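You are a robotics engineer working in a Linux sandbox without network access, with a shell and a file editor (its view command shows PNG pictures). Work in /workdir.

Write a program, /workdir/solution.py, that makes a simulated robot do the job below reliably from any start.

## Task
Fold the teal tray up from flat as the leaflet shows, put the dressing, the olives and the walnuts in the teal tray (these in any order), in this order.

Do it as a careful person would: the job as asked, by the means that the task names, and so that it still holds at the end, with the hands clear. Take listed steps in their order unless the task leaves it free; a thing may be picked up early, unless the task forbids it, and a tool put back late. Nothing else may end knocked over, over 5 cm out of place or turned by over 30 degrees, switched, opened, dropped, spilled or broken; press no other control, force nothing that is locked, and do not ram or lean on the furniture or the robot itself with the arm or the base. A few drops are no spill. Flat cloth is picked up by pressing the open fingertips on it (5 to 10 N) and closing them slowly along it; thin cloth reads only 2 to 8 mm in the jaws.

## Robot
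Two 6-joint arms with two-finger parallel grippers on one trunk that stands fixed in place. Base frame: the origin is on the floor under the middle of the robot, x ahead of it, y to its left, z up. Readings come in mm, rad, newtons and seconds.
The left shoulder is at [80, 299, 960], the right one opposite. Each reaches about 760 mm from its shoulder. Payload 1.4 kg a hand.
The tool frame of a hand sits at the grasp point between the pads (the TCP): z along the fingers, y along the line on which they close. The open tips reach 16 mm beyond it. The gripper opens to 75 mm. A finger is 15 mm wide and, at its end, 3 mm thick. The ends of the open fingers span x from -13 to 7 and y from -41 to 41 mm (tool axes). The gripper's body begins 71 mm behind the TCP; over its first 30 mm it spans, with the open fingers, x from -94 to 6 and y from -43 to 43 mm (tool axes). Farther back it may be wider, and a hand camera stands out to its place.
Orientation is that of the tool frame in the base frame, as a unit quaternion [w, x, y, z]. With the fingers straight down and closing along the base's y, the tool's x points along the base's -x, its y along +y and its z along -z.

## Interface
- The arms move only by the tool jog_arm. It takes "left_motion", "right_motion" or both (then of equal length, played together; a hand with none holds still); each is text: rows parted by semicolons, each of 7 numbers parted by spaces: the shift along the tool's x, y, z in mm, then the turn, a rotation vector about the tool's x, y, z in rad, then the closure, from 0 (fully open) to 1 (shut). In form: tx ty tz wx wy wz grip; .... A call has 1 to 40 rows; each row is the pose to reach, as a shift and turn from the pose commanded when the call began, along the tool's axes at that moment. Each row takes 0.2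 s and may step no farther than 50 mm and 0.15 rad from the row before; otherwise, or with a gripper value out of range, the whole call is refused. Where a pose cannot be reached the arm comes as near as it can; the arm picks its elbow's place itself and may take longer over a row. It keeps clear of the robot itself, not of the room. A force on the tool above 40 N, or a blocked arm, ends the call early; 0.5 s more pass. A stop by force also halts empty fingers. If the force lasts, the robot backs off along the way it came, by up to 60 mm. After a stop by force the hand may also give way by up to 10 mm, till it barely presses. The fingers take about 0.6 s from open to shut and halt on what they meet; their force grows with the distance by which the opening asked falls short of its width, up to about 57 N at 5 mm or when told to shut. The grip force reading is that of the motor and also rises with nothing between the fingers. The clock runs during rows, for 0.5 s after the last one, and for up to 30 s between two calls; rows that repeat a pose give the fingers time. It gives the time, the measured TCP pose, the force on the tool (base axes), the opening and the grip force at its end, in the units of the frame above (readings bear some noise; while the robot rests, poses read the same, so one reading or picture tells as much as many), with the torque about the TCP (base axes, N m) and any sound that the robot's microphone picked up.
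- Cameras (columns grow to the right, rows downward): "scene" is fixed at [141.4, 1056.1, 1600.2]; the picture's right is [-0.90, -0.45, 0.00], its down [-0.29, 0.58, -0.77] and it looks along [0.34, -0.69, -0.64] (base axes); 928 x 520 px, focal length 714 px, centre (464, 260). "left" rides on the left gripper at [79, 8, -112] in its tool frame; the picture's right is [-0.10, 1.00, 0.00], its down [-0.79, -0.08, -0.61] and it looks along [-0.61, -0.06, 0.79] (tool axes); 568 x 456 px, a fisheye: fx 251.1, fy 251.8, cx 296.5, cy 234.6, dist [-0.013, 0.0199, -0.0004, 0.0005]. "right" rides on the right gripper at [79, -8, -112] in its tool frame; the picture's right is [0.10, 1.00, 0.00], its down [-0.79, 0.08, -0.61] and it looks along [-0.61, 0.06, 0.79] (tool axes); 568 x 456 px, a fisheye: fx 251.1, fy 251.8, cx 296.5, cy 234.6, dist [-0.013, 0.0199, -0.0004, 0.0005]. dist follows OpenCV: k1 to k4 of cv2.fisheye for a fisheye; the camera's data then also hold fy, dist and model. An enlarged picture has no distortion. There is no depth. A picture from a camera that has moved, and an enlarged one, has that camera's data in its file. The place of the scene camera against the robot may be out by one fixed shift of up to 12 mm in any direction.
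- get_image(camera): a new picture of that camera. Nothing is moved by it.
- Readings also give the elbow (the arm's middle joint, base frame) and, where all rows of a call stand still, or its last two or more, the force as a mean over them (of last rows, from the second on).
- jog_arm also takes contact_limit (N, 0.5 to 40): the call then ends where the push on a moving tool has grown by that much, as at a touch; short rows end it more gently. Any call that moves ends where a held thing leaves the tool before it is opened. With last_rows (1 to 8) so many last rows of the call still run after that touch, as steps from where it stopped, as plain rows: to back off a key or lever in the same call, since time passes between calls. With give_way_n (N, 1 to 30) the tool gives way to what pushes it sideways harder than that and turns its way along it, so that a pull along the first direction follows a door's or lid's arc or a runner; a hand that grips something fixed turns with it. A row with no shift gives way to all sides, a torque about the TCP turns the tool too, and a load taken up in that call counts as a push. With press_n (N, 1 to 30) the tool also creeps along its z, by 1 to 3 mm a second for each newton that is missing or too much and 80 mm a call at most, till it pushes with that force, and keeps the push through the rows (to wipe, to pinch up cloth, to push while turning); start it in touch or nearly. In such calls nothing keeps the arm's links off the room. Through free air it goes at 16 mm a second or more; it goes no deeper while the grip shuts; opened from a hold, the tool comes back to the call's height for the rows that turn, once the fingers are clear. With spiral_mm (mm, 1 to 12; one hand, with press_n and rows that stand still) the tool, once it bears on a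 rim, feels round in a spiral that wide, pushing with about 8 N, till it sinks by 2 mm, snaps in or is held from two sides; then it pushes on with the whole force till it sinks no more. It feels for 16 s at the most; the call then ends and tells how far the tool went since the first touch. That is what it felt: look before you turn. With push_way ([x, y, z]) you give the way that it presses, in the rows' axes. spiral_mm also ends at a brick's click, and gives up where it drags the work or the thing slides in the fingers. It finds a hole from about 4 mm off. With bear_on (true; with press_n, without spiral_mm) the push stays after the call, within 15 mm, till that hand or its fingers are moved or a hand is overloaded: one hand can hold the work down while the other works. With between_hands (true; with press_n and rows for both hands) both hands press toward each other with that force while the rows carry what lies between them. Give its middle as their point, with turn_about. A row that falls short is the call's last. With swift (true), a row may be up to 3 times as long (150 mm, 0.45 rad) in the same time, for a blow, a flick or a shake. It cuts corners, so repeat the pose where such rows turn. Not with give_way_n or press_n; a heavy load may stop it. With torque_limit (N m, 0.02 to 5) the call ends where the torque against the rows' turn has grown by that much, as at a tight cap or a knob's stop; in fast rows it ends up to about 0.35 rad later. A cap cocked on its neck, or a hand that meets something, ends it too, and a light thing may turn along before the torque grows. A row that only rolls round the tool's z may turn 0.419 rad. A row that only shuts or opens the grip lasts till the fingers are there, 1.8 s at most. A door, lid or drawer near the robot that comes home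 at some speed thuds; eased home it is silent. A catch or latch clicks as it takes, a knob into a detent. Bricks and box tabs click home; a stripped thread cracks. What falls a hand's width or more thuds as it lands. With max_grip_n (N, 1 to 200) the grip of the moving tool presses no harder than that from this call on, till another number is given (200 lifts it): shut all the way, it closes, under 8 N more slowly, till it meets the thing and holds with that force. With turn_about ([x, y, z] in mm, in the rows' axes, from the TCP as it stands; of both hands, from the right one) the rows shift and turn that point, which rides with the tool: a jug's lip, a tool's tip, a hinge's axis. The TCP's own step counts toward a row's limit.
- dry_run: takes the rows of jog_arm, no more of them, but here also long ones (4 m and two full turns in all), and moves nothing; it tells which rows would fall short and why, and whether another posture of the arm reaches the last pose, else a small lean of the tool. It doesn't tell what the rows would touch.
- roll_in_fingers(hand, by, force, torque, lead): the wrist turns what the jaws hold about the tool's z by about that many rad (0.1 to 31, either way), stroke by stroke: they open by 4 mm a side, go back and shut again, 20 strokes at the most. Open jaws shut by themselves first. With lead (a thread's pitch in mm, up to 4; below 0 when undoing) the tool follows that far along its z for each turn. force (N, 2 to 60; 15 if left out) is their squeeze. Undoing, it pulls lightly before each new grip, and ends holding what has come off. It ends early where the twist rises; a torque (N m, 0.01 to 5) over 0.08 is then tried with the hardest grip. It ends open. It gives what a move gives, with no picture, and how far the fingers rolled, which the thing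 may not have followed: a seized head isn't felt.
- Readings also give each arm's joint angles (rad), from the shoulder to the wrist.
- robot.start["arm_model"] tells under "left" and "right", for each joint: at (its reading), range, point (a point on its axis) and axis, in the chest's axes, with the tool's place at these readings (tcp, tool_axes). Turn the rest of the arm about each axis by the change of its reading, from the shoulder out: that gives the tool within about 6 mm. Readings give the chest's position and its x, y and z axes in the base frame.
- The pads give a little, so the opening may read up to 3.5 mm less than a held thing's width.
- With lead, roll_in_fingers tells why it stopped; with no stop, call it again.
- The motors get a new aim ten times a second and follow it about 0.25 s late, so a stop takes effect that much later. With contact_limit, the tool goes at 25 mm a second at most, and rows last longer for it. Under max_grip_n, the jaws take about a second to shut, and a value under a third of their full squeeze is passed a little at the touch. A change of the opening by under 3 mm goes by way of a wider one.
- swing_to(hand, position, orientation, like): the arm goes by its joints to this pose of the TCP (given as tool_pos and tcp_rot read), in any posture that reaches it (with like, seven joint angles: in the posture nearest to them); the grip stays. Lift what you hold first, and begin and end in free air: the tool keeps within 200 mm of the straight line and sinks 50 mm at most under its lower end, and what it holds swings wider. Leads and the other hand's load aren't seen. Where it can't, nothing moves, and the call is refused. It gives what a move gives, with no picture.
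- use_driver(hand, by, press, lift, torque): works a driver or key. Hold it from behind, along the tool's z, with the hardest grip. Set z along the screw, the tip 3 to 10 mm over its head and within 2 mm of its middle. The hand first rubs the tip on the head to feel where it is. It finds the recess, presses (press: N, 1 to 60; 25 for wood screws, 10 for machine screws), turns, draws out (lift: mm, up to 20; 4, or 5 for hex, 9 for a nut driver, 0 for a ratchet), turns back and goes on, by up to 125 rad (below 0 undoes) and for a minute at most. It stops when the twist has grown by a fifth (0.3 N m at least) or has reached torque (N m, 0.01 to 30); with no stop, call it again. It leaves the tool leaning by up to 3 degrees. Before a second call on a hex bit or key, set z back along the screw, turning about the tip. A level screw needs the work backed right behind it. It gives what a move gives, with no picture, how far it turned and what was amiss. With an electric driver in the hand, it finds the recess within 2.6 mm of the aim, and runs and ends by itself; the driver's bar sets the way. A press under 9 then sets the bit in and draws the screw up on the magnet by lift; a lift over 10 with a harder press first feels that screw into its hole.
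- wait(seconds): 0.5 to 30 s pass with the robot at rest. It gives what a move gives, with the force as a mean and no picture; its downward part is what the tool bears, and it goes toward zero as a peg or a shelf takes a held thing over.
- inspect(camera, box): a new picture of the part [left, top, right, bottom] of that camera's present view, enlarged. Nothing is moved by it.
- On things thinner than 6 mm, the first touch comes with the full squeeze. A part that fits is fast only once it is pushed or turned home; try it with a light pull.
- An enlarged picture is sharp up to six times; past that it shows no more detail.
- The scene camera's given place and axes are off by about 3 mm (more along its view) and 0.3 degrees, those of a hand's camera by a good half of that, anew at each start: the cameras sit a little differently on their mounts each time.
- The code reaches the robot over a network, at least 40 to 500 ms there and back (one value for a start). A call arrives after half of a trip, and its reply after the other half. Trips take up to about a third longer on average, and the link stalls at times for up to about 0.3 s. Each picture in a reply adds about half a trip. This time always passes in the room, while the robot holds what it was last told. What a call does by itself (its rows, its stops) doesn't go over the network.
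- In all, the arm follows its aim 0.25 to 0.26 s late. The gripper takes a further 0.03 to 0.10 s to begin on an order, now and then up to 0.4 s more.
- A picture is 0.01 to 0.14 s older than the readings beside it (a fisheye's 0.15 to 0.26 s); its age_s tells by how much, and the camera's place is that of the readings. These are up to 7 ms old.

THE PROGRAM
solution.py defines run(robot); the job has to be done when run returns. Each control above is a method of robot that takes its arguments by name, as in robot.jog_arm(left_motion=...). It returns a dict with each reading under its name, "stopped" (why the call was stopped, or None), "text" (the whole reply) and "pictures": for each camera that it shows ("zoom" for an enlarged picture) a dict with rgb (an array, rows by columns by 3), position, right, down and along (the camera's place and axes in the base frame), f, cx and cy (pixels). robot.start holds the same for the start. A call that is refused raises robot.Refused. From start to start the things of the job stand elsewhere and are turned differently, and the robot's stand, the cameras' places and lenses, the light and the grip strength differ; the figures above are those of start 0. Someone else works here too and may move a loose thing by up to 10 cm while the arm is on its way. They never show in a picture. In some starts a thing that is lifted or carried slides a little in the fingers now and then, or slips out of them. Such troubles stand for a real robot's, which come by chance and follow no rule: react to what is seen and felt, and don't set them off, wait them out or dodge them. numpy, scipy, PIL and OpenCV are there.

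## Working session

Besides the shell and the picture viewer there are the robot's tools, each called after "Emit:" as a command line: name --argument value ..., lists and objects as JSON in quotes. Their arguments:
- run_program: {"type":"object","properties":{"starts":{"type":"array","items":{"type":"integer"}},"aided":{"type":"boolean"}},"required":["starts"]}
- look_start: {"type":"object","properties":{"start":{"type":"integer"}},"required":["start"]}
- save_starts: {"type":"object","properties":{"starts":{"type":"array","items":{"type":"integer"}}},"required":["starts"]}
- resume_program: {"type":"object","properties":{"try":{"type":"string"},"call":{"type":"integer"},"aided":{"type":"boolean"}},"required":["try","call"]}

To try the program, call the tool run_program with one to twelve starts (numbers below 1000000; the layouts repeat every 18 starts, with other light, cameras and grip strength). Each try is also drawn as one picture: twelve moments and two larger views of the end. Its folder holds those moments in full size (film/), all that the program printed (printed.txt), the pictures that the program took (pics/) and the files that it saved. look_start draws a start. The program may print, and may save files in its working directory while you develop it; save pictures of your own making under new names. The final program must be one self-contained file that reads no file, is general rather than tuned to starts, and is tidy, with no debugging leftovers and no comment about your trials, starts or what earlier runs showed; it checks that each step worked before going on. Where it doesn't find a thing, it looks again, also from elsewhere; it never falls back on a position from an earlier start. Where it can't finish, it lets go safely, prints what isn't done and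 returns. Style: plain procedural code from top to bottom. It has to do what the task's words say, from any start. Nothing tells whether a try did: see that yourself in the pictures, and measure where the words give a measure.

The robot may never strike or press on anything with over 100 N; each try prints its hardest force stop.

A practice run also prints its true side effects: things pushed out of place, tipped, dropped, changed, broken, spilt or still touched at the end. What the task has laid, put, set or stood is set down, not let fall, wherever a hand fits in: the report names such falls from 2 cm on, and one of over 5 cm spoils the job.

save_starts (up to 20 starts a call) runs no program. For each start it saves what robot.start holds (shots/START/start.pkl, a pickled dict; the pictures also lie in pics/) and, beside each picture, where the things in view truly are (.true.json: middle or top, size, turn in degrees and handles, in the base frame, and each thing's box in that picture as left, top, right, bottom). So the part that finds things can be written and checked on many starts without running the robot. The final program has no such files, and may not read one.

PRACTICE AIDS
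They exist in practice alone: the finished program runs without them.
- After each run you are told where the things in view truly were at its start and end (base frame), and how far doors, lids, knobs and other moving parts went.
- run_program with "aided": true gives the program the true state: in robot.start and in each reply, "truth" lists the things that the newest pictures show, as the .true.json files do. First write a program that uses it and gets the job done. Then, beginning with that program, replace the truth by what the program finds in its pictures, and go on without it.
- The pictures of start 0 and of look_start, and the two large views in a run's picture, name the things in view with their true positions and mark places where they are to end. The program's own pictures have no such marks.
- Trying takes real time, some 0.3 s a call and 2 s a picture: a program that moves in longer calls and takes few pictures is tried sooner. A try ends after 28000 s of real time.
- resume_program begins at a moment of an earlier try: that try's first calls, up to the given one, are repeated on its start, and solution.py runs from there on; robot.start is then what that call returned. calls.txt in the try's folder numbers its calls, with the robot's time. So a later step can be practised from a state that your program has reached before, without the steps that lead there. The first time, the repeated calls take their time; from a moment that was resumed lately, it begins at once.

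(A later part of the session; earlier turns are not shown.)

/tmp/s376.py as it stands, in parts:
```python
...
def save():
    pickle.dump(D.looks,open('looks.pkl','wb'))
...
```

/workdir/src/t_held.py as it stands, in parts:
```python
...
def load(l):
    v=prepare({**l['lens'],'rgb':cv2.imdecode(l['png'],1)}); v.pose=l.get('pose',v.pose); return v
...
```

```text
truly, at the start (base frame, mm): teal tray middle [482.0, 46.0, 741.0], turned -51.0 degrees; dressing middle [743.0, -198.0, 796.0], turned -138.0 degrees; teal tray inside top [485.0, 48.0, 742.0], turned -51.0 degrees; olives middle [663.0, -203.0, 790.0], turned -130.0 degrees; walnuts middle [584.0, -208.0, 783.0], turned -122.0 degrees; teal tray left front ear middle [354.0, 100.0, 741.0], turned to 0.0 degrees (shut 90.0, open 0.0); teal tray left outer wall middle [402.0, 145.0, 741.0], turned to 0.0 degrees (shut 90.0, open 0.0); teal tray left wall top middle [388.0, 163.0, 741.0], turned to -0.0 degrees (shut 90.0, open 0.0); teal tray left inner wall middle [373.0, 181.0, 741.0], turned to -0.0 degrees (shut 90.0, open 0.0); teal tray front wall middle [429.0, 4.0, 741.0], turned to -0.0 degrees (shut 90.0, open 0.0); teal tray left back ear middle [456.0, 182.0, 741.0], turned to 0.0 degrees (shut 90.0, open 0.0); teal tray right front ear middle [507.0, -91.0, 741.0], turned to 0.0 degrees (shut 90.0, open 0.0); teal tray back wall middle [534.0, 88.0, 741.0], turned to -0.0 degrees (shut 90.0, open 0.0); teal tray right outer wall middle [561.0, -53.0, 741.0], turned to 0.0 degrees (shut 90.0, open 0.0); teal tray right wall top middle [576.0, -72.0, 741.0], turned to -0.0 degrees (shut 90.0, open 0.0); teal tray right inner wall middle [590.0, -89.0, 741.0], turned to -0.0 degrees (shut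 90.0, open 0.0)
truly, at the end (base frame, mm): teal tray middle [387.0, 143.0, 741.0], turned -105.0 degrees; dressing middle [376.0, 94.0, 786.0], turned -82.0 degrees; teal tray inside top [390.0, 142.0, 742.0], turned -105.0 degrees; olives middle [393.0, 160.0, 780.0], turned -75.0 degrees; walnuts middle [406.0, 207.0, 773.0], turned -67.0 degrees; teal tray left wall top middle [414.0, 243.0, 783.0], turned to 87.3 degrees (shut 90.0, open 0.0); teal tray left outer wall middle [414.0, 245.0, 762.0], turned to 89.3 degrees (shut 90.0, open 0.0); teal tray left inner wall middle [413.0, 240.0, 763.0], turned to 91.7 degrees (shut 90.0, open 0.0); teal tray right wall top middle [360.0, 43.0, 783.0], turned to 93.7 degrees (shut 90.0, open 0.0); teal tray right outer wall middle [359.0, 40.0, 762.0], turned to 89.3 degrees (shut 90.0, open 0.0); teal tray right inner wall middle [360.0, 45.0, 762.0], turned to 85.3 degrees (shut 90.0, open 0.0); teal tray front wall middle [342.0, 155.0, 762.0], turned to 90.1 degrees (shut 90.0, open 0.0); teal tray back wall middle [431.0, 131.0, 762.0], turned to 90.6 degrees (shut 90.0, open 0.0); prep board middle [663.0, -203.0, 746.0], turned -86.0 degrees
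truly, parts that move: teal tray left front ear turns from 90 (shut) to 0 (open) degrees: 0 at the start, -27.7 to 162.9 on the way, 89.4 at the end; teal tray left outer wall turns from 90 (shut) to 0 (open) degrees: 0 at the start, -0.1 to 90.6 on the way, 89.3 at the end; teal tray left wall top turns from 90 (shut) to 0 (open) degrees: -0 at the start, -0 to 103.4 on the way, 87.3 at the end; teal tray left inner wall turns from 90 (shut) to 0 (open) degrees: -0 at the start, -0 to 107.5 on the way, 91.7 at the end; teal tray front wall turns from 90 (shut) to 0 (open) degrees: -0 at the start, -0.1 to 149.4 on the way, 90.1 at the end; teal tray left back ear turns from 90 (shut) to 0 (open) degrees: 0 at the start, -13.6 to 165.1 on the way, 89.4 at the end; teal tray right front ear turns from 90 (shut) to 0 (open) degrees: 0 at the start, -27.7 to 168.7 on the way, 89.4 at the end; teal tray back wall turns from 90 (shut) to 0 (open) degrees: -0 at the start, -0 to 143.9 on the way, 90.6 at the end

start 520: the program ran to its end; ended at 769 s after 412 calls; force stops 0; side effects: none; picture: runs/117_start520/film.png
truly, at the start (base frame, mm): teal tray middle [500.0, 98.0, 741.0], turned -107.0 degrees; dressing middle [398.0, -209.0, 796.0], turned -30.0 degrees; teal tray inside top [504.0, 96.0, 742.0], turned -107.0 degrees; olives middle [429.0, -283.0, 790.0], turned -22.0 degrees; walnuts middle [459.0, -357.0, 783.0], turned -14.0 degrees; teal tray right front ear middle [401.0, 0.0, 741.0], turned to 0.0 degrees (shut 90.0, open 0.0); teal tray front wall middle [436.0, 118.0, 741.0], turned to -0.0 degrees (shut 90.0, open 0.0); teal tray right inner wall middle [448.0, -67.0, 741.0], turned to -0.0 degrees (shut 90.0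, open 0.0); teal tray right outer wall middle [462.0, -23.0, 741.0], turned to 0.0 degrees (shut 90.0, open 0.0); teal tray right wall top middle [455.0, -46.0, 741.0], turned to -0.0 degrees (shut 90.0, open 0.0); prep board middle [429.0, -283.0, 746.0], turned 22.0 degrees; teal tray left front ear middle [474.0, 234.0, 741.0], turned to 0.0 degrees (shut 90.0, open 0.0); teal tray right back ear middle [525.0, -39.0, 741.0], turned to 0.0 degrees (shut 90.0, open 0.0); teal tray back wall middle [564.0, 78.0, 741.0], turned to -0.0 degrees (shut 90.0, open 0.0); teal tray left outer wall middle [538.0, 219.0, 741.0], turned to 0.0 degrees (shut 90.0, open 0.0); teal tray left wall top middle [545.0, 241.0, 741.0], turned to -0.0 degrees (shut 90.0, open 0.0)
truly, at the end (base frame, mm): teal tray middle [359.0, 149.0, 741.0], turned -105.0 degrees; dressing middle [381.0, 213.0, 786.0], turned 11.0 degrees; teal tray inside top [363.0, 148.0, 742.0], turned -105.0 degrees; olives middle [367.0, 166.0, 780.0], turned 38.0 degrees; walnuts middle [347.0, 98.0, 773.0], turned 58.0 degrees; teal tray left wall top middle [386.0, 249.0, 783.0], turned to 88.2 degrees (shut 90.0, open 0.0); teal tray left outer wall middle [386.0, 252.0, 762.0], turned to 89.3 degrees (shut 90.0, open 0.0); teal tray left inner wall middle [385.0, 247.0, 763.0], turned to 90.8 degrees (shut 90.0, open 0.0); prep board middle [429.0, -284.0, 746.0], turned 22.0 degrees; teal tray right wall top middle [333.0, 49.0, 783.0], turned to 88.7 degrees (shut 90.0, open 0.0); teal tray right outer wall middle [332.0, 46.0, 762.0], turned to 89.3 degrees (shut 90.0, open 0.0); teal tray right inner wall middle [334.0, 51.0, 763.0], turned to 90.3 degrees (shut 90.0, open 0.0); teal tray right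 front ear middle [307.0, 56.0, 760.0], turned to 89.4 degrees (shut 90.0, open 0.0); teal tray front wall middle [315.0, 161.0, 762.0], turned to 90.1 degrees (shut 90.0, open 0.0); teal tray back wall middle [404.0, 137.0, 762.0], turned to 90.8 degrees (shut 90.0, open 0.0)
truly, parts that move: teal tray right front ear turns from 90 (shut) to 0 (open) degrees: 0 at the start, -31.2 to 164.6 on the way, 89.4 at the end; teal tray front wall turns from 90 (shut) to 0 (open) degrees: -0 at the start, -0 to 150.4 on the way, 90.1 at the end; teal tray right inner wall turns from 90 (shut) to 0 (open) degrees: -0 at the start, -0 to 105.7 on the way, 90.3 at the end; teal tray right outer wall turns from 90 (shut) to 0 (open) degrees: 0 at the start, -0.1 to 90.7 on the way, 89.3 at the end; teal tray right wall top turns from 90 (shut) to 0 (open) degrees: -0 at the start, -0 to 103.7 on the way, 88.7 at the end; teal tray left front ear turns from 90 (shut) to 0 (open) degrees: 0 at the start, -31.2 to 160.4 on the way, 89.4 at the end; teal tray right back ear turns from 90 (shut) to 0 (open) degrees: 0 at the start, -8.1 to 164.8 on the way, 89.4 at the end; teal tray back wall turns from 90 (shut) to 0 (open) degrees: -0 at the start, -0 to 141.3 on the way, 90.8 at the end

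start 521: the program ran to its end; ended at 842 s after 447 calls; force stops 0; side effects: none; picture: runs/117_start521/film.png
truly, at the start (base frame, mm): teal tray middle [442.0, 24.0, 741.0], turned -36.0 degrees; dressing middle [527.0, -262.0, 796.0], turned 8.0 degrees; teal tray inside top [444.0, 27.0, 742.0], turned -36.0 degrees; olives middle [597.0, -301.0, 790.0], turned 16.0 degrees; walnuts middle [666.0, -341.0, 783.0], turned 24.0 degrees; teal tray left wall top middle [320.0, 112.0, 741.0], turned to -0.0 degrees (shut 90.0, open 0.0); teal tray left outer wall middle [339.0, 98.0, 741.0], turned to 0.0 degrees (shut 90.0, open 0.0); teal tray left inner wall middle [302.0, 125.0, 741.0], turned to -0.0 degrees (shut 90.0, open 0.0); teal tray left front ear middle [304.0, 42.0, 741.0], turned to 0.0 degrees (shut 90.0, open 0.0); teal tray left back ear middle [381.0, 148.0, 741.0], turned to 0.0 degrees (shut 90.0, open 0.0); teal tray front wall middle [403.0, -31.0, 741.0], turned to -0.0 degrees (shut 90.0, open 0.0); teal tray back wall middle [481.0, 78.0, 741.0], turned to -0.0 degrees (shut 90.0, open 0.0); teal tray right front ear middle [503.0, -101.0, 741.0], turned to 0.0 degrees (shut 90.0, open 0.0); teal tray right outer wall middle [545.0, -50.0, 741.0], turned to 0.0 degrees (shut 90.0, open 0.0); teal tray right back ear middle [580.0, 5.0, 741.0], turned to 0.0 degrees (shut 90.0, open 0.0); teal tray right wall top middle [564.0, -64.0, 741.0], turned to -0.0 degrees (shut 90.0, open 0.0)
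truly, at the end (base frame, mm): teal tray middle [368.0, 141.0, 741.0], turned -102.0 degrees; dressing middle [378.0, 206.0, 786.0], turned 65.0 degrees; teal tray inside top [372.0, 140.0, 742.0], turned -102.0 degrees; olives middle [370.0, 159.0, 780.0], turned 86.0 degrees; walnuts middle [360.0, 98.0, 773.0], turned 98.0 degrees; teal tray left wall top middle [389.0, 243.0, 783.0], turned to 92.6 degrees (shut 90.0, open 0.0); teal tray left outer wall middle [389.0, 245.0, 762.0], turned to 89.3 degrees (shut 90.0, open 0.0); teal tray left inner wall middle [388.0, 240.0, 762.0], turned to 86.4 degrees (shut 90.0, open 0.0); teal tray right wall top middle [347.0, 39.0, 783.0], turned to 89.1 degrees (shut 90.0, open 0.0); teal tray right outer wall middle [347.0, 37.0, 762.0], turned to 89.3 degrees (shut 90.0, open 0.0); teal tray right inner wall middle [348.0, 42.0, 763.0], turned to 89.9 degrees (shut 90.0, open 0.0); teal tray right front ear middle [321.0, 45.0, 760.0], turned to 89.3 degrees (shut 90.0, open 0.0); teal tray right back ear middle [373.0, 34.0, 760.0], turned to 89.4 degrees (shut 90.0, open 0.0); teal tray front wall middle [323.0, 150.0, 762.0], turned to 89.8 degrees (shut 90.0, open 0.0); teal tray back wall middle [413.0, 132.0, 762.0], turned to 90.1 degrees (shut 90.0, open 0.0); prep board middle [597.0, -301.0, 746.0], turned 60.0 degrees
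truly, parts that move: teal tray left wall top turns from 90 (shut) to 0 (open) degrees: -0 at the start, -0 to 103.6 on the way, 92.6 at the end; teal tray left outer wall turns from 90 (shut) to 0 (open) degrees: 0 at the start, -0.1 to 90.7 on the way, 89.3 at the end; teal tray left inner wall turns from 90 (shut) to 0 (open) degrees: -0 at the start, -0 to 107.9 on the way, 86.4 at the end; teal tray left front ear turns from 90 (shut) to 0 (open) degrees: 0 at the start, -24.6 to 172 on the way, 89.4 at the end; teal tray left back ear turns from 90 (shut) to 0 (open) degrees: 0 at the start, -22.9 to 163.7 on the way, 89.4 at the end; teal tray front wall turns from 90 (shut) to 0 (open) degrees: -0 at the start, -0 to 147.5 on the way, 89.8 at the end; teal tray back wall turns from 90 (shut) to 0 (open) degrees: -0 at the start, -0 to 147 on the way, 90.1 at the end; teal tray right front ear turns from 90 (shut) to 0 (open) degrees: 0 at the start, -24.6 to 160.9 on the way, 89.3 at the end

start 530: the program ran to its end; ended at 841 s after 424 calls; force stops 0; side effects: none; picture: runs/117_start530/film.png
truly, at the start (base frame, mm): teal tray middle [460.0, 258.0, 741.0], turned -109.0 degrees; dressing middle [440.0, -151.0, 796.0], turned 12.0 degrees; teal tray inside top [463.0, 257.0, 742.0], turned -109.0 degrees; olives middle [512.0, -186.0, 790.0], turned 20.0 degrees; walnuts middle [584.0, -220.0, 783.0], turned 28.0 degrees; teal tray front wall middle [396.0, 280.0, 741.0], turned to -0.0 degrees (shut 90.0, open 0.0); teal tray right front ear middle [358.0, 164.0, 741.0], turned to 0.0 degrees (shut 90.0, open 0.0); teal tray right outer wall middle [418.0, 138.0, 741.0], turned to 0.0 degrees (shut 90.0, open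 0.0); teal tray left front ear middle [438.0, 396.0, 741.0], turned to 0.0 degrees (shut 90.0, open 0.0); teal tray back wall middle [523.0, 236.0, 741.0], turned to -0.0 degrees (shut 90.0, open 0.0); teal tray right wall top middle [410.0, 116.0, 741.0], turned to -0.0 degrees (shut 90.0, open 0.0); teal tray right inner wall middle [403.0, 95.0, 741.0], turned to -0.0 degrees (shut 90.0, open 0.0); teal tray left outer wall middle [501.0, 378.0, 741.0], turned to 0.0 degrees (shut 90.0, open 0.0); teal tray right back ear middle [481.0, 121.0, 741.0], turned to 0.0 degrees (shut 90.0, open 0.0); teal tray left wall top middle [509.0, 400.0, 741.0], turned to -0.0 degrees (shut 90.0, open 0.0); teal tray left back ear middle [561.0, 353.0, 741.0], turned to 0.0 degrees (shut 90.0, open 0.0)
truly, at the end (base frame, mm): teal tray middle [382.0, 142.0, 741.0], turned -102.0 degrees; dressing middle [400.0, 197.0, 786.0], turned 57.0 degrees; teal tray inside top [386.0, 141.0, 742.0], turned -102.0 degrees; olives middle [391.0, 150.0, 780.0], turned 74.0 degrees; walnuts middle [376.0, 87.0, 773.0], turned 85.0 degrees; teal tray left wall top middle [404.0, 243.0, 783.0], turned to 90.7 degrees (shut 90.0, open 0.0); teal tray left outer wall middle [405.0, 246.0, 762.0], turned to 89.3 degrees (shut 90.0, open 0.0); teal tray left inner wall middle [404.0, 241.0, 763.0], turned to 88.3 degrees (shut 90.0, open 0.0); teal tray right wall top middle [360.0, 41.0, 783.0], turned to 94.5 degrees (shut 90.0, open 0.0); teal tray right outer wall middle [360.0, 38.0, 762.0], turned to 89.4 degrees (shut 90.0, open 0.0); teal tray right inner wall middle [361.0, 43.0, 762.0], turned to 84.5 degrees (shut 90.0, open 0.0); teal tray right back ear middle [387.0, 35.0,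 761.0], turned to 89.5 degrees (shut 90.0, open 0.0); prep board middle [512.0, -186.0, 746.0], turned 64.0 degrees; teal tray front wall middle [338.0, 152.0, 762.0], turned to 91.8 degrees (shut 90.0, open 0.0); teal tray back wall middle [428.0, 132.0, 762.0], turned to 88.6 degrees (shut 90.0, open 0.0)
truly, parts that move: teal tray front wall turns from 90 (shut) to 0 (open) degrees: -0 at the start, -0.1 to 148.5 on the way, 91.8 at the end; teal tray right front ear turns from 90 (shut) to 0 (open) degrees: 0 at the start, -27.4 to 159.3 on the way, 89.4 at the end; teal tray right outer wall turns from 90 (shut) to 0 (open) degrees: 0 at the start, -0.1 to 90.7 on the way, 89.4 at the end; teal tray left front ear turns from 90 (shut) to 0 (open) degrees: 0 at the start, -27.4 to 165.7 on the way, 89.4 at the end; teal tray back wall turns from 90 (shut) to 0 (open) degrees: -0 at the start, -0 to 148.5 on the way, 88.6 at the end; teal tray right wall top turns from 90 (shut) to 0 (open) degrees: -0 at the start, -0 to 103.8 on the way, 94.5 at the end; teal tray right inner wall turns from 90 (shut) to 0 (open) degrees: -0 at the start, -0 to 106.8 on the way, 84.5 at the end; teal tray left outer wall turns from 90 (shut) to 0 (open) degrees: 0 at the start, 0 to 90.7 on the way, 89.3 at the end

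start 533: the program ran to its end; ended at 863 s after 441 calls; force stops 0; side effects: none; picture: runs/117_start533/film.png
truly, at the start (base frame, mm): teal tray middle [461.0, 333.0, 741.0], turned -101.0 degrees; dressing middle [530.0, -128.0, 796.0], turned -132.0 degrees; teal tray inside top [465.0, 332.0, 742.0], turned -101.0 degrees; olives middle [451.0, -142.0, 790.0], turned -124.0 degrees; walnuts middle [372.0, -155.0, 783.0], turned -116.0 degrees; teal tray right front ear middle [373.0, 226.0, 741.0], turned to 0.0 degrees (shut 90.0, open 0.0); teal tray right outer wall middle [436.0, 209.0, 741.0], turned to 0.0 degrees (shut 90.0, open 0.0); teal tray front wall middle [395.0, 346.0, 741.0], turned to -0.0 degrees (shut 90.0, open 0.0); teal tray right wall top middle [432.0, 186.0, 741.0], turned to -0.0 degrees (shut 90.0, open 0.0); teal tray right inner wall middle [427.0, 164.0, 741.0], turned to -0.0 degrees (shut 90.0, open 0.0); teal tray right back ear middle [501.0, 200.0, 741.0], turned to 0.0 degrees (shut 90.0, open 0.0); teal tray back wall middle [527.0, 320.0, 741.0], turned to -0.0 degrees (shut 90.0, open 0.0); teal tray left front ear middle [421.0, 466.0, 741.0], turned to 0.0 degrees (shut 90.0, open 0.0); prep board middle [451.0, -142.0, 746.0], turned -80.0 degrees; teal tray left outer wall middle [486.0, 458.0, 741.0], turned to 0.0 degrees (shut 90.0, open 0.0); teal tray left wall top middle [491.0, 481.0, 741.0], turned to -0.0 degrees (shut 90.0, open 0.0)
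truly, at the end (base frame, mm): teal tray middle [364.0, 149.0, 741.0], turned -105.0 degrees; dressing middle [351.0, 89.0, 786.0], turned -85.0 degrees; teal tray inside top [368.0, 148.0, 742.0], turned -105.0 degrees; olives middle [367.0, 158.0, 780.0], turned -79.0 degrees; walnuts middle [382.0, 219.0, 773.0], turned -87.0 degrees; teal tray left wall top middle [391.0, 250.0, 783.0], turned to 93.4 degrees (shut 90.0, open 0.0); teal tray left outer wall middle [391.0, 252.0, 762.0], turned to 89.4 degrees (shut 90.0, open 0.0); teal tray left inner wall middle [390.0, 247.0, 762.0], turned to 85.6 degrees (shut 90.0, open 0.0); prep board middle [451.0, -142.0, 746.0], turned -80.0 degrees; teal tray right wall top middle [338.0, 49.0, 783.0], turned to 91.7 degrees (shut 90.0, open 0.0); teal tray right outer wall middle [338.0, 47.0, 762.0], turned to 89.3 degrees (shut 90.0, open 0.0); teal tray front wall middle [321.0, 161.0, 762.0], turned to 91.8 degrees (shut 90.0, open 0.0); teal tray right inner wall middle [339.0, 52.0, 762.0], turned to 87.3 degrees (shut 90.0, open 0.0); teal tray back wall middle [409.0, 138.0, 762.0], turned to 90.4 degrees (shut 90.0, open 0.0)
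truly, parts that move: teal tray right front ear turns from 90 (shut) to 0 (open) degrees: 0 at the start, -30.3 to 157.2 on the way, 89.4 at the end; teal tray right outer wall turns from 90 (shut) to 0 (open) degrees: 0 at the start, -0.1 to 90.7 on the way, 89.3 at the end; teal tray front wall turns from 90 (shut) to 0 (open) degrees: -0 at the start, -0.1 to 150.2 on the way, 91.8 at the end; teal tray right wall top turns from 90 (shut) to 0 (open) degrees: -0 at the start, -0 to 101.7 on the way, 91.7 at the end; teal tray right inner wall turns from 90 (shut) to 0 (open) degrees: -0 at the start, -0 to 106 on the way, 87.3 at the end; teal tray right back ear turns from 90 (shut) to 0 (open) degrees: 0 at the start, -73.5 to 169.7 on the way, 89.4 at the end; teal tray back wall turns from 90 (shut) to 0 (open) degrees: -0 at the start, -0 to 162.2 on the way, 90.4 at the end; teal tray left front ear turns from 90 (shut) to 0 (open) degrees: 0 at the start, -30.3 to 166.3 on the way, 89.6 at the end

start 534: the program ran to its end; ended at 956 s after 431 calls; force stops 0; side effects: none; picture: runs/117_start534/film.png
truly, at the start (base frame, mm): teal tray middle [459.0, 199.0, 741.0], turned 102.0 degrees; dressing middle [464.0, -181.0, 796.0], turned -150.0 degrees; teal tray inside top [455.0, 198.0, 742.0], turned 102.0 degrees; olives middle [385.0, -170.0, 790.0], turned -142.0 degrees; walnuts middle [306.0, -159.0, 783.0], turned -134.0 degrees; teal tray back wall middle [393.0, 185.0, 741.0], turned to -0.0 degrees (shut 90.0, open 0.0); teal tray right back ear middle [370.0, 305.0, 741.0], turned to 0.0 degrees (shut 90.0, open 0.0); teal tray right outer wall middle [433.0, 323.0, 741.0], turned to 0.0 degrees (shut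 90.0, open 0.0); teal tray right wall top middle [428.0, 346.0, 741.0], turned to -0.0 degrees (shut 90.0, open 0.0); teal tray right inner wall middle [423.0, 368.0, 741.0], turned to -0.0 degrees (shut 90.0, open 0.0); teal tray left back ear middle [420.0, 65.0, 741.0], turned to 0.0 degrees (shut 90.0, open 0.0); teal tray right front ear middle [498.0, 332.0, 741.0], turned to 0.0 degrees (shut 90.0, open 0.0); teal tray front wall middle [525.0, 212.0, 741.0], turned to -0.0 degrees (shut 90.0, open 0.0); teal tray left outer wall middle [485.0, 74.0, 741.0], turned to 0.0 degrees (shut 90.0, open 0.0); teal tray left wall top middle [490.0, 52.0, 741.0], turned to -0.0 degrees (shut 90.0, open 0.0); teal tray left inner wall middle [494.0, 29.0, 741.0], turned to -0.0 degrees (shut 90.0, open 0.0)
truly, at the end (base frame, mm): teal tray middle [367.0, 142.0, 741.0], turned 76.0 degrees; dressing middle [351.0, 89.0, 786.0], turned -100.0 degrees; teal tray inside top [363.0, 143.0, 742.0], turned 76.0 degrees; olives middle [367.0, 156.0, 780.0], turned -107.0 degrees; walnuts middle [380.0, 208.0, 773.0], turned -134.0 degrees; prep board middle [385.0, -170.0, 746.0], turned -98.0 degrees; teal tray right wall top middle [392.0, 243.0, 783.0], turned to 90.6 degrees (shut 90.0, open 0.0); teal tray right outer wall middle [393.0, 245.0, 762.0], turned to 89.3 degrees (shut 90.0, open 0.0); teal tray right inner wall middle [392.0, 240.0, 763.0], turned to 88.4 degrees (shut 90.0, open 0.0); teal tray left wall top middle [341.0, 41.0, 783.0], turned to 87.4 degrees (shut 90.0, open 0.0); teal tray left outer wall middle [341.0, 39.0, 762.0], turned to 89.3 degrees (shut 90.0, open 0.0); teal tray left inner wall middle [342.0, 44.0, 763.0], turned to 91.6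 degrees (shut 90.0, open 0.0); teal tray left front ear middle [367.0, 35.0, 760.0], turned to 89.4 degrees (shut 90.0, open 0.0); teal tray left back ear middle [316.0, 48.0, 760.0], turned to 89.4 degrees (shut 90.0, open 0.0); teal tray back wall middle [322.0, 153.0, 762.0], turned to 90.1 degrees (shut 90.0, open 0.0); teal tray front wall middle [412.0, 131.0, 762.0], turned to 90.2 degrees (shut 90.0, open 0.0)
truly, parts that move: teal tray back wall turns from 90 (shut) to 0 (open) degrees: -0 at the start, -0 to 151.2 on the way, 90.1 at the end; teal tray right back ear turns from 90 (shut) to 0 (open) degrees: 0 at the start, -35.3 to 164.1 on the way, 89.4 at the end; teal tray right outer wall turns from 90 (shut) to 0 (open) degrees: 0 at the start, -0.1 to 90.7 on the way, 89.3 at the end; teal tray right wall top turns from 90 (shut) to 0 (open) degrees: -0 at the start, -0 to 103.5 on the way, 90.6 at the end; teal tray right inner wall turns from 90 (shut) to 0 (open) degrees: -0 at the start, -0 to 107.9 on the way, 88.4 at the end; teal tray left back ear turns from 90 (shut) to 0 (open) degrees: 0 at the start, -35.3 to 172 on the way, 89.4 at the end; teal tray right front ear turns from 90 (shut) to 0 (open) degrees: 0 at the start, -16 to 171.9 on the way, 89.4 at the end; teal tray front wall turns from 90 (shut) to 0 (open) degrees: -0 at the start, -0 to 144.4 on the way, 90.2 at the end

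start 535: the program ran to its end; ended at 826 s after 456 calls; force stops 0; side effects: none; picture: runs/117_start535/film.png
truly, at the start (base frame, mm): teal tray middle [405.0, 236.0, 741.0], turned -121.0 degrees; dressing middle [511.0, -84.0, 796.0], turned -60.0 degrees; teal tray inside top [408.0, 234.0, 742.0], turned -121.0 degrees; olives middle [499.0, -163.0, 790.0], turned -52.0 degrees; walnuts middle [487.0, -242.0, 783.0], turned -44.0 degrees; teal tray right front ear middle [285.0, 165.0, 741.0], turned to 0.0 degrees (shut 90.0, open 0.0); teal tray right outer wall middle [339.0, 127.0, 741.0], turned to 0.0 degrees (shut 90.0, open 0.0); teal tray right wall top middle [327.0, 108.0, 741.0], turned to -0.0 degrees (shut 90.0, open 0.0); teal tray right inner wall middle [315.0, 88.0, 741.0], turned to -0.0 degrees (shut 90.0, open 0.0); teal tray front wall middle [348.0, 271.0, 741.0], turned to -0.0 degrees (shut 90.0, open 0.0); teal tray right back ear middle [397.0, 97.0, 741.0], turned to 0.0 degrees (shut 90.0, open 0.0); teal tray back wall middle [462.0, 201.0, 741.0], turned to -0.0 degrees (shut 90.0, open 0.0); teal tray left front ear middle [413.0, 374.0, 741.0], turned to 0.0 degrees (shut 90.0, open 0.0); teal tray left outer wall middle [471.0, 344.0, 741.0], turned to 0.0 degrees (shut 90.0, open 0.0); teal tray left wall top middle [484.0, 364.0, 741.0], turned to -0.0 degrees (shut 90.0, open 0.0); teal tray left back ear middle [525.0, 306.0, 741.0], turned to 0.0 degrees (shut 90.0, open 0.0)
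truly, at the end (base frame, mm): teal tray middle [355.0, 156.0, 741.0], turned -103.0 degrees; dressing middle [346.0, 108.0, 786.0], turned -20.0 degrees; teal tray inside top [359.0, 155.0, 742.0], turned -103.0 degrees; olives middle [360.0, 170.0, 780.0], turned -3.0 degrees; walnuts middle [374.0, 226.0, 773.0], turned 14.0 degrees; teal tray left wall top middle [378.0, 257.0, 783.0], turned to 91.6 degrees (shut 90.0, open 0.0); teal tray left outer wall middle [378.0, 260.0, 762.0], turned to 89.3 degrees (shut 90.0, open 0.0); teal tray left inner wall middle [377.0, 255.0, 762.0], turned to 87.4 degrees (shut 90.0, open 0.0); teal tray right wall top middle [333.0, 55.0, 783.0], turned to 92.3 degrees (shut 90.0, open 0.0); teal tray front wall middle [310.0, 166.0, 762.0], turned to 90.1 degrees (shut 90.0, open 0.0); prep board middle [499.0, -163.0, 746.0], turned -8.0 degrees; teal tray right outer wall middle [332.0, 53.0, 762.0], turned to 89.3 degrees (shut 90.0, open 0.0); teal tray right back ear middle [359.0, 49.0, 760.0], turned to 89.3 degrees (shut 90.0, open 0.0); teal tray right inner wall middle [333.0, 58.0, 762.0], turned to 86.7 degrees (shut 90.0, open 0.0); teal tray back wall middle [400.0, 146.0, 762.0], turned to 89.2 degrees (shut 90.0, open 0.0)
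truly, parts that move: teal tray right front ear turns from 90 (shut) to 0 (open) degrees: 0 at the start, -24.2 to 163.8 on the way, 89.4 at the end; teal tray right outer wall turns from 90 (shut) to 0 (open) degrees: 0 at the start, -0.1 to 90.7 on the way, 89.3 at the end; teal tray right wall top turns from 90 (shut) to 0 (open) degrees: -0 at the start, -0 to 101.6 on the way, 92.3 at the end; teal tray right inner wall turns from 90 (shut) to 0 (open) degrees: -0 at the start, -0 to 102.1 on the way, 86.7 at the end; teal tray front wall turns from 90 (shut) to 0 (open) degrees: -0 at the start, -0.1 to 147.4 on the way, 90.1 at the end; teal tray right back ear turns from 90 (shut) to 0 (open) degrees: 0 at the start, -38.8 to 169.9 on the way, 89.3 at the end; teal tray back wall turns from 90 (shut) to 0 (open) degrees: -0 at the start, -0 to 151.9 on the way, 89.2 at the end; teal tray left front ear turns from 90 (shut) to 0 (open) degrees: 0 at the start, -24.2 to 168.5 on the way, 89.4 at the end

start 536: the program ran to its end; ended at 936 s after 443 calls; force stops 0; side effects: none; picture: runs/117_start536/film.png
truly, at the start (base frame, mm): teal tray middle [371.0, -4.0, 741.0], turned -76.0 degrees; dressing middle [418.0, -269.0, 796.0], turned -73.0 degrees; teal tray inside top [375.0, -3.0, 742.0], turned -76.0 degrees; olives middle [389.0, -344.0, 790.0], turned -65.0 degrees; walnuts middle [360.0, -418.0, 783.0], turned -57.0 degrees; teal tray front wall middle [306.0, -20.0, 741.0], turned to -0.0 degrees (shut 90.0, open 0.0); teal tray left front ear middle [277.0, 99.0, 741.0], turned to 0.0 degrees (shut 90.0, open 0.0); prep board middle [389.0, -344.0, 746.0], turned -21.0 degrees; teal tray left outer wall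 middle [340.0, 119.0, 741.0], turned to 0.0 degrees (shut 90.0, open 0.0); teal tray left wall top middle [334.0, 142.0, 741.0], turned to -0.0 degrees (shut 90.0, open 0.0); teal tray right front ear middle [338.0, -139.0, 741.0], turned to 0.0 degrees (shut 90.0, open 0.0); teal tray back wall middle [436.0, 13.0, 741.0], turned to -0.0 degrees (shut 90.0, open 0.0); teal tray left inner wall middle [328.0, 164.0, 741.0], turned to -0.0 degrees (shut 90.0, open 0.0); teal tray right outer wall middle [402.0, -127.0, 741.0], turned to 0.0 degrees (shut 90.0, open 0.0); teal tray left back ear middle [404.0, 131.0, 741.0], turned to 0.0 degrees (shut 90.0, open 0.0); teal tray right inner wall middle [413.0, -172.0, 741.0], turned to -0.0 degrees (shut 90.0, open 0.0)
truly, at the end (base frame, mm): teal tray middle [375.0, 143.0, 741.0], turned -102.0 degrees; dressing middle [362.0, 86.0, 786.0], turned -9.0 degrees; teal tray inside top [379.0, 142.0, 742.0], turned -102.0 degrees; olives middle [372.0, 159.0, 780.0], turned -1.0 degrees; walnuts middle [385.0, 208.0, 773.0], turned 18.0 degrees; teal tray left wall top middle [396.0, 245.0, 783.0], turned to 88.4 degrees (shut 90.0, open 0.0); teal tray left outer wall middle [396.0, 247.0, 762.0], turned to 89.3 degrees (shut 90.0, open 0.0); teal tray left inner wall middle [395.0, 242.0, 763.0], turned to 90.6 degrees (shut 90.0, open 0.0); teal tray right wall top middle [354.0, 42.0, 783.0], turned to 91.0 degrees (shut 90.0, open 0.0); prep board middle [389.0, -344.0, 746.0], turned -21.0 degrees; teal tray right outer wall middle [354.0, 39.0, 762.0], turned to 89.3 degrees (shut 90.0, open 0.0); teal tray right inner wall middle [355.0, 44.0, 762.0], turned to 88.0 degrees (shut 90.0, open 0.0); teal tray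 front wall middle [330.0, 152.0, 762.0], turned to 91.5 degrees (shut 90.0, open 0.0); teal tray back wall middle [420.0, 134.0, 762.0], turned to 90.5 degrees (shut 90.0, open 0.0)
truly, parts that move: teal tray front wall turns from 90 (shut) to 0 (open) degrees: -0 at the start, -0 to 149.6 on the way, 91.5 at the end; teal tray left front ear turns from 90 (shut) to 0 (open) degrees: 0 at the start, -27.7 to 171.9 on the way, 89.6 at the end; teal tray left outer wall turns from 90 (shut) to 0 (open) degrees: 0 at the start, -0.3 to 90.7 on the way, 89.3 at the end; teal tray left wall top turns from 90 (shut) to 0 (open) degrees: -0 at the start, -0 to 103.4 on the way, 88.4 at the end; teal tray right front ear turns from 90 (shut) to 0 (open) degrees: 0 at the start, -27.7 to 161.2 on the way, 89.4 at the end; teal tray back wall turns from 90 (shut) to 0 (open) degrees: -0 at the start, -0 to 144.7 on the way, 90.5 at the end; teal tray left inner wall turns from 90 (shut) to 0 (open) degrees: -0 at the start, -0 to 109 on the way, 90.6 at the end; teal tray right outer wall turns from 90 (shut) to 0 (open) degrees: 0 at the start, -0.1 to 90.7 on the way, 89.3 at the end

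start 537: the program ran to its end; ended at 957 s after 435 calls; force stops 1, the hardest at 44 N; side effects: none; picture: runs/117_start537/film.png
truly, at the start (base frame, mm): teal tray middle [482.0, 46.0, 741.0], turned -51.0 degrees; dressing middle [743.0, -198.0, 796.0], turned -138.0 degrees; teal tray inside top [485.0, 48.0, 742.0], turned -51.0 degrees; olives middle [663.0, -203.0, 790.0], turned -130.0 degrees; walnuts middle [584.0, -208.0, 783.0], turned -122.0 degrees; teal tray left front ear middle [354.0, 100.0, 741.0], turned to 0.0 degrees (shut 90.0, open 0.0); teal tray left outer wall middle [402.0, 145.0, 741.0], turned to 0.0 degrees (shut 90.0, open 0.0); teal tray left wall top middle [388.0, 163.0, 741.0], turned to -0.0 degrees (shut 90.0, open 0.0); teal tray left inner wall middle [373.0, 181.0, 741.0], turned to -0.0 degrees (shut 90.0, open 0.0); teal tray front wall middle [429.0, 4.0, 741.0], turned to -0.0 degrees (shut 90.0, open 0.0); teal tray left back ear middle [456.0, 182.0, 741.0], turned to 0.0 degrees (shut 90.0, open 0.0); teal tray back wall middle [534.0, 88.0, 741.0], turned to -0.0 degrees (shut 90.0, open 0.0); teal tray right front ear middle [507.0, -91.0, 741.0], turned to 0.0 degrees (shut 90.0, open 0.0); teal tray right outer wall middle [561.0, -53.0, 741.0], turned to 0.0 degrees (shut 90.0, open 0.0); teal tray right wall top middle [576.0, -72.0, 741.0], turned to -0.0 degrees (shut 90.0, open 0.0); teal tray right inner wall middle [590.0, -89.0, 741.0], turned to -0.0 degrees (shut 90.0, open 0.0)
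truly, at the end (base frame, mm): teal tray middle [388.0, 143.0, 741.0], turned -104.0 degrees; dressing middle [375.0, 85.0, 786.0], turned -81.0 degrees; teal tray inside top [391.0, 142.0, 742.0], turned -104.0 degrees; olives middle [394.0, 161.0, 780.0], turned -70.0 degrees; walnuts middle [406.0, 207.0, 773.0], turned -65.0 degrees; teal tray left wall top middle [412.0, 244.0, 783.0], turned to 89.1 degrees (shut 90.0, open 0.0); teal tray left outer wall middle [413.0, 246.0, 762.0], turned to 89.3 degrees (shut 90.0, open 0.0); teal tray left inner wall middle [412.0, 241.0, 763.0], turned to 89.9 degrees (shut 90.0, open 0.0); teal tray right wall top middle [363.0, 42.0, 783.0], turned to 94.2 degrees (shut 90.0, open 0.0); teal tray right outer wall middle [362.0, 40.0, 762.0], turned to 89.3 degrees (shut 90.0, open 0.0); teal tray right front ear middle [337.0, 49.0, 760.0], turned to 89.4 degrees (shut 90.0, open 0.0); teal tray right inner wall middle [363.0, 45.0, 762.0], turned to 84.8 degrees (shut 90.0, open 0.0); teal tray front wall middle [343.0, 154.0, 762.0], turned to 89.9 degrees (shut 90.0, open 0.0); teal tray back wall middle [432.0, 132.0, 762.0], turned to 90.6 degrees (shut 90.0, open 0.0); prep board middle [663.0, -203.0, 746.0], turned -86.0 degrees
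truly, parts that move: teal tray left front ear turns from 90 (shut) to 0 (open) degrees: 0 at the start, -18.8 to 161.3 on the way, 89.3 at the end; teal tray left outer wall turns from 90 (shut) to 0 (open) degrees: 0 at the start, -0.1 to 90.7 on the way, 89.3 at the end; teal tray left wall top turns from 90 (shut) to 0 (open) degrees: -0 at the start, -0 to 102.1 on the way, 89.1 at the end; teal tray left inner wall turns from 90 (shut) to 0 (open) degrees: -0 at the start, -0 to 106.9 on the way, 89.9 at the end; teal tray front wall turns from 90 (shut) to 0 (open) degrees: -0 at the start, -0.1 to 145.5 on the way, 89.9 at the end; teal tray left back ear turns from 90 (shut) to 0 (open) degrees: 0 at the start, -8.8 to 166.7 on the way, 89.4 at the end; teal tray back wall turns from 90 (shut) to 0 (open) degrees: -0 at the start, -0 to 141.6 on the way, 90.6 at the end; teal tray right front ear turns from 90 (shut) to 0 (open) degrees: 0 at the start, -18.8 to 168.2 on the way, 89.4 at the end
```

```bash
cd /workdir && cat > /tmp/chk.py <<'E'
import sys,glob,json,os
for d in sorted(glob.glob('runs/%s_start*'%sys.argv[1])):
    s=''.join(l.split()[3][0] for l in open(d+'/calls.txt') if l.strip())
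    P=sorted(glob.glob(d+'/pics/*.json'))
    tail=[]
    for p in P[::-1]:
        if p.endswith('.true.json'): continue
        if 'left' in p: break
        j=json.load(open(p)); x,y,z=j['position']
        tail.append('S' if 'scene' in p or z>1080 else 'H' if y>-60 else 'j')
    print(d[-3:],repr(open(d+'/printed.txt').read()),''.join(tail[::-1]),s[-62:])
E
python3 /tmp/chk.py 117; python3 -c "
from PIL import Image
Image.open('/workdir/runs/117_start537/film.png').resize((1024,800)).save('/tmp/m.png')"
```

```text
516 '' SjjjSjjHSjjHS jjjjjjjjjjgjjjjgjgjgjjjjgjjjjjgjgjgjjjjgjjjjjgjgjgjjjjgjjjjjgj
517 '' SjjHSjjHSjjHS jjjjjjjjjjgjjjjgjgjgjjjjgjjjjjgjgjgjjjjgjjjjjgjgjgjjjjgjjjjjgj
518 '' SjjHSjjHSjjjHS jjjjjjjgjjjjgjgjgjjjjjgjjjjjgjgjgjjjjgjjjjjgjgjgjgjjjjgjjjjjgj
519 '' SjjHSjjHSjjjS jjjjjjjjjgjjjjgjgjgjjjjgjjjjjgjgjgjjjjgjjjjjgjgjgjjjjgjjjjjjgj
520 '' SjjHSjjHSjjHS jjjjjjjjjgjjjjgjgjgjjjjgjjjjjgjgjgjjjjgjjjjjgjgjgjjjjjgjjjjjgj
521 '' SjjHSjjHSjjjHS jjjjjjgjjjjgjgjgjjjjgjjjjjgjgjgjjjjjgjjjjjgjgjgjgjjjjjgjjjjjgj
530 '' SjjjSSSSjjHSjjHS jjjjgjjjjgjgjgjjjjgjjjjjgjgjgjgjgjgjjjjgjjjjjgjgjgjjjjgjjjjjgj
533 '' SjjHSjjHSjjHS jjjjjjjjjjgjjjjgjgjgjjjjgjjjjjgjgjgjjjjgjjjjjgjgjgjjjjgjjjjjgj
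534 '' SjjjSjjHSjjHS jjjjjjjjjjgjjjjgjgjgjjjjgjjjjjgjgjgjjjjgjjjjjgjgjgjjjjgjjjjjgj
535 '' SjjHSjjHSjjHS jjjjjjjjjjgjjjjgjgjgjjjjgjjjjjgjgjgjjjjgjjjjjgjgjgjjjjgjjjjjgj
536 '' SjjHSjjHSjjHS jjjjjjjjjgjjjjgjgjgjjjjjgjjjjjgjgjgjjjjgjjjjjgjgjgjjjjgjjjjjgj
537 '' SjjjSjjHSjjjS jjjjjjjjjgjjjjgjgjgjjjjgjjjjjgjgjgjjjjgjjjjjgjgjgjjjjgjjjjjjgj
```

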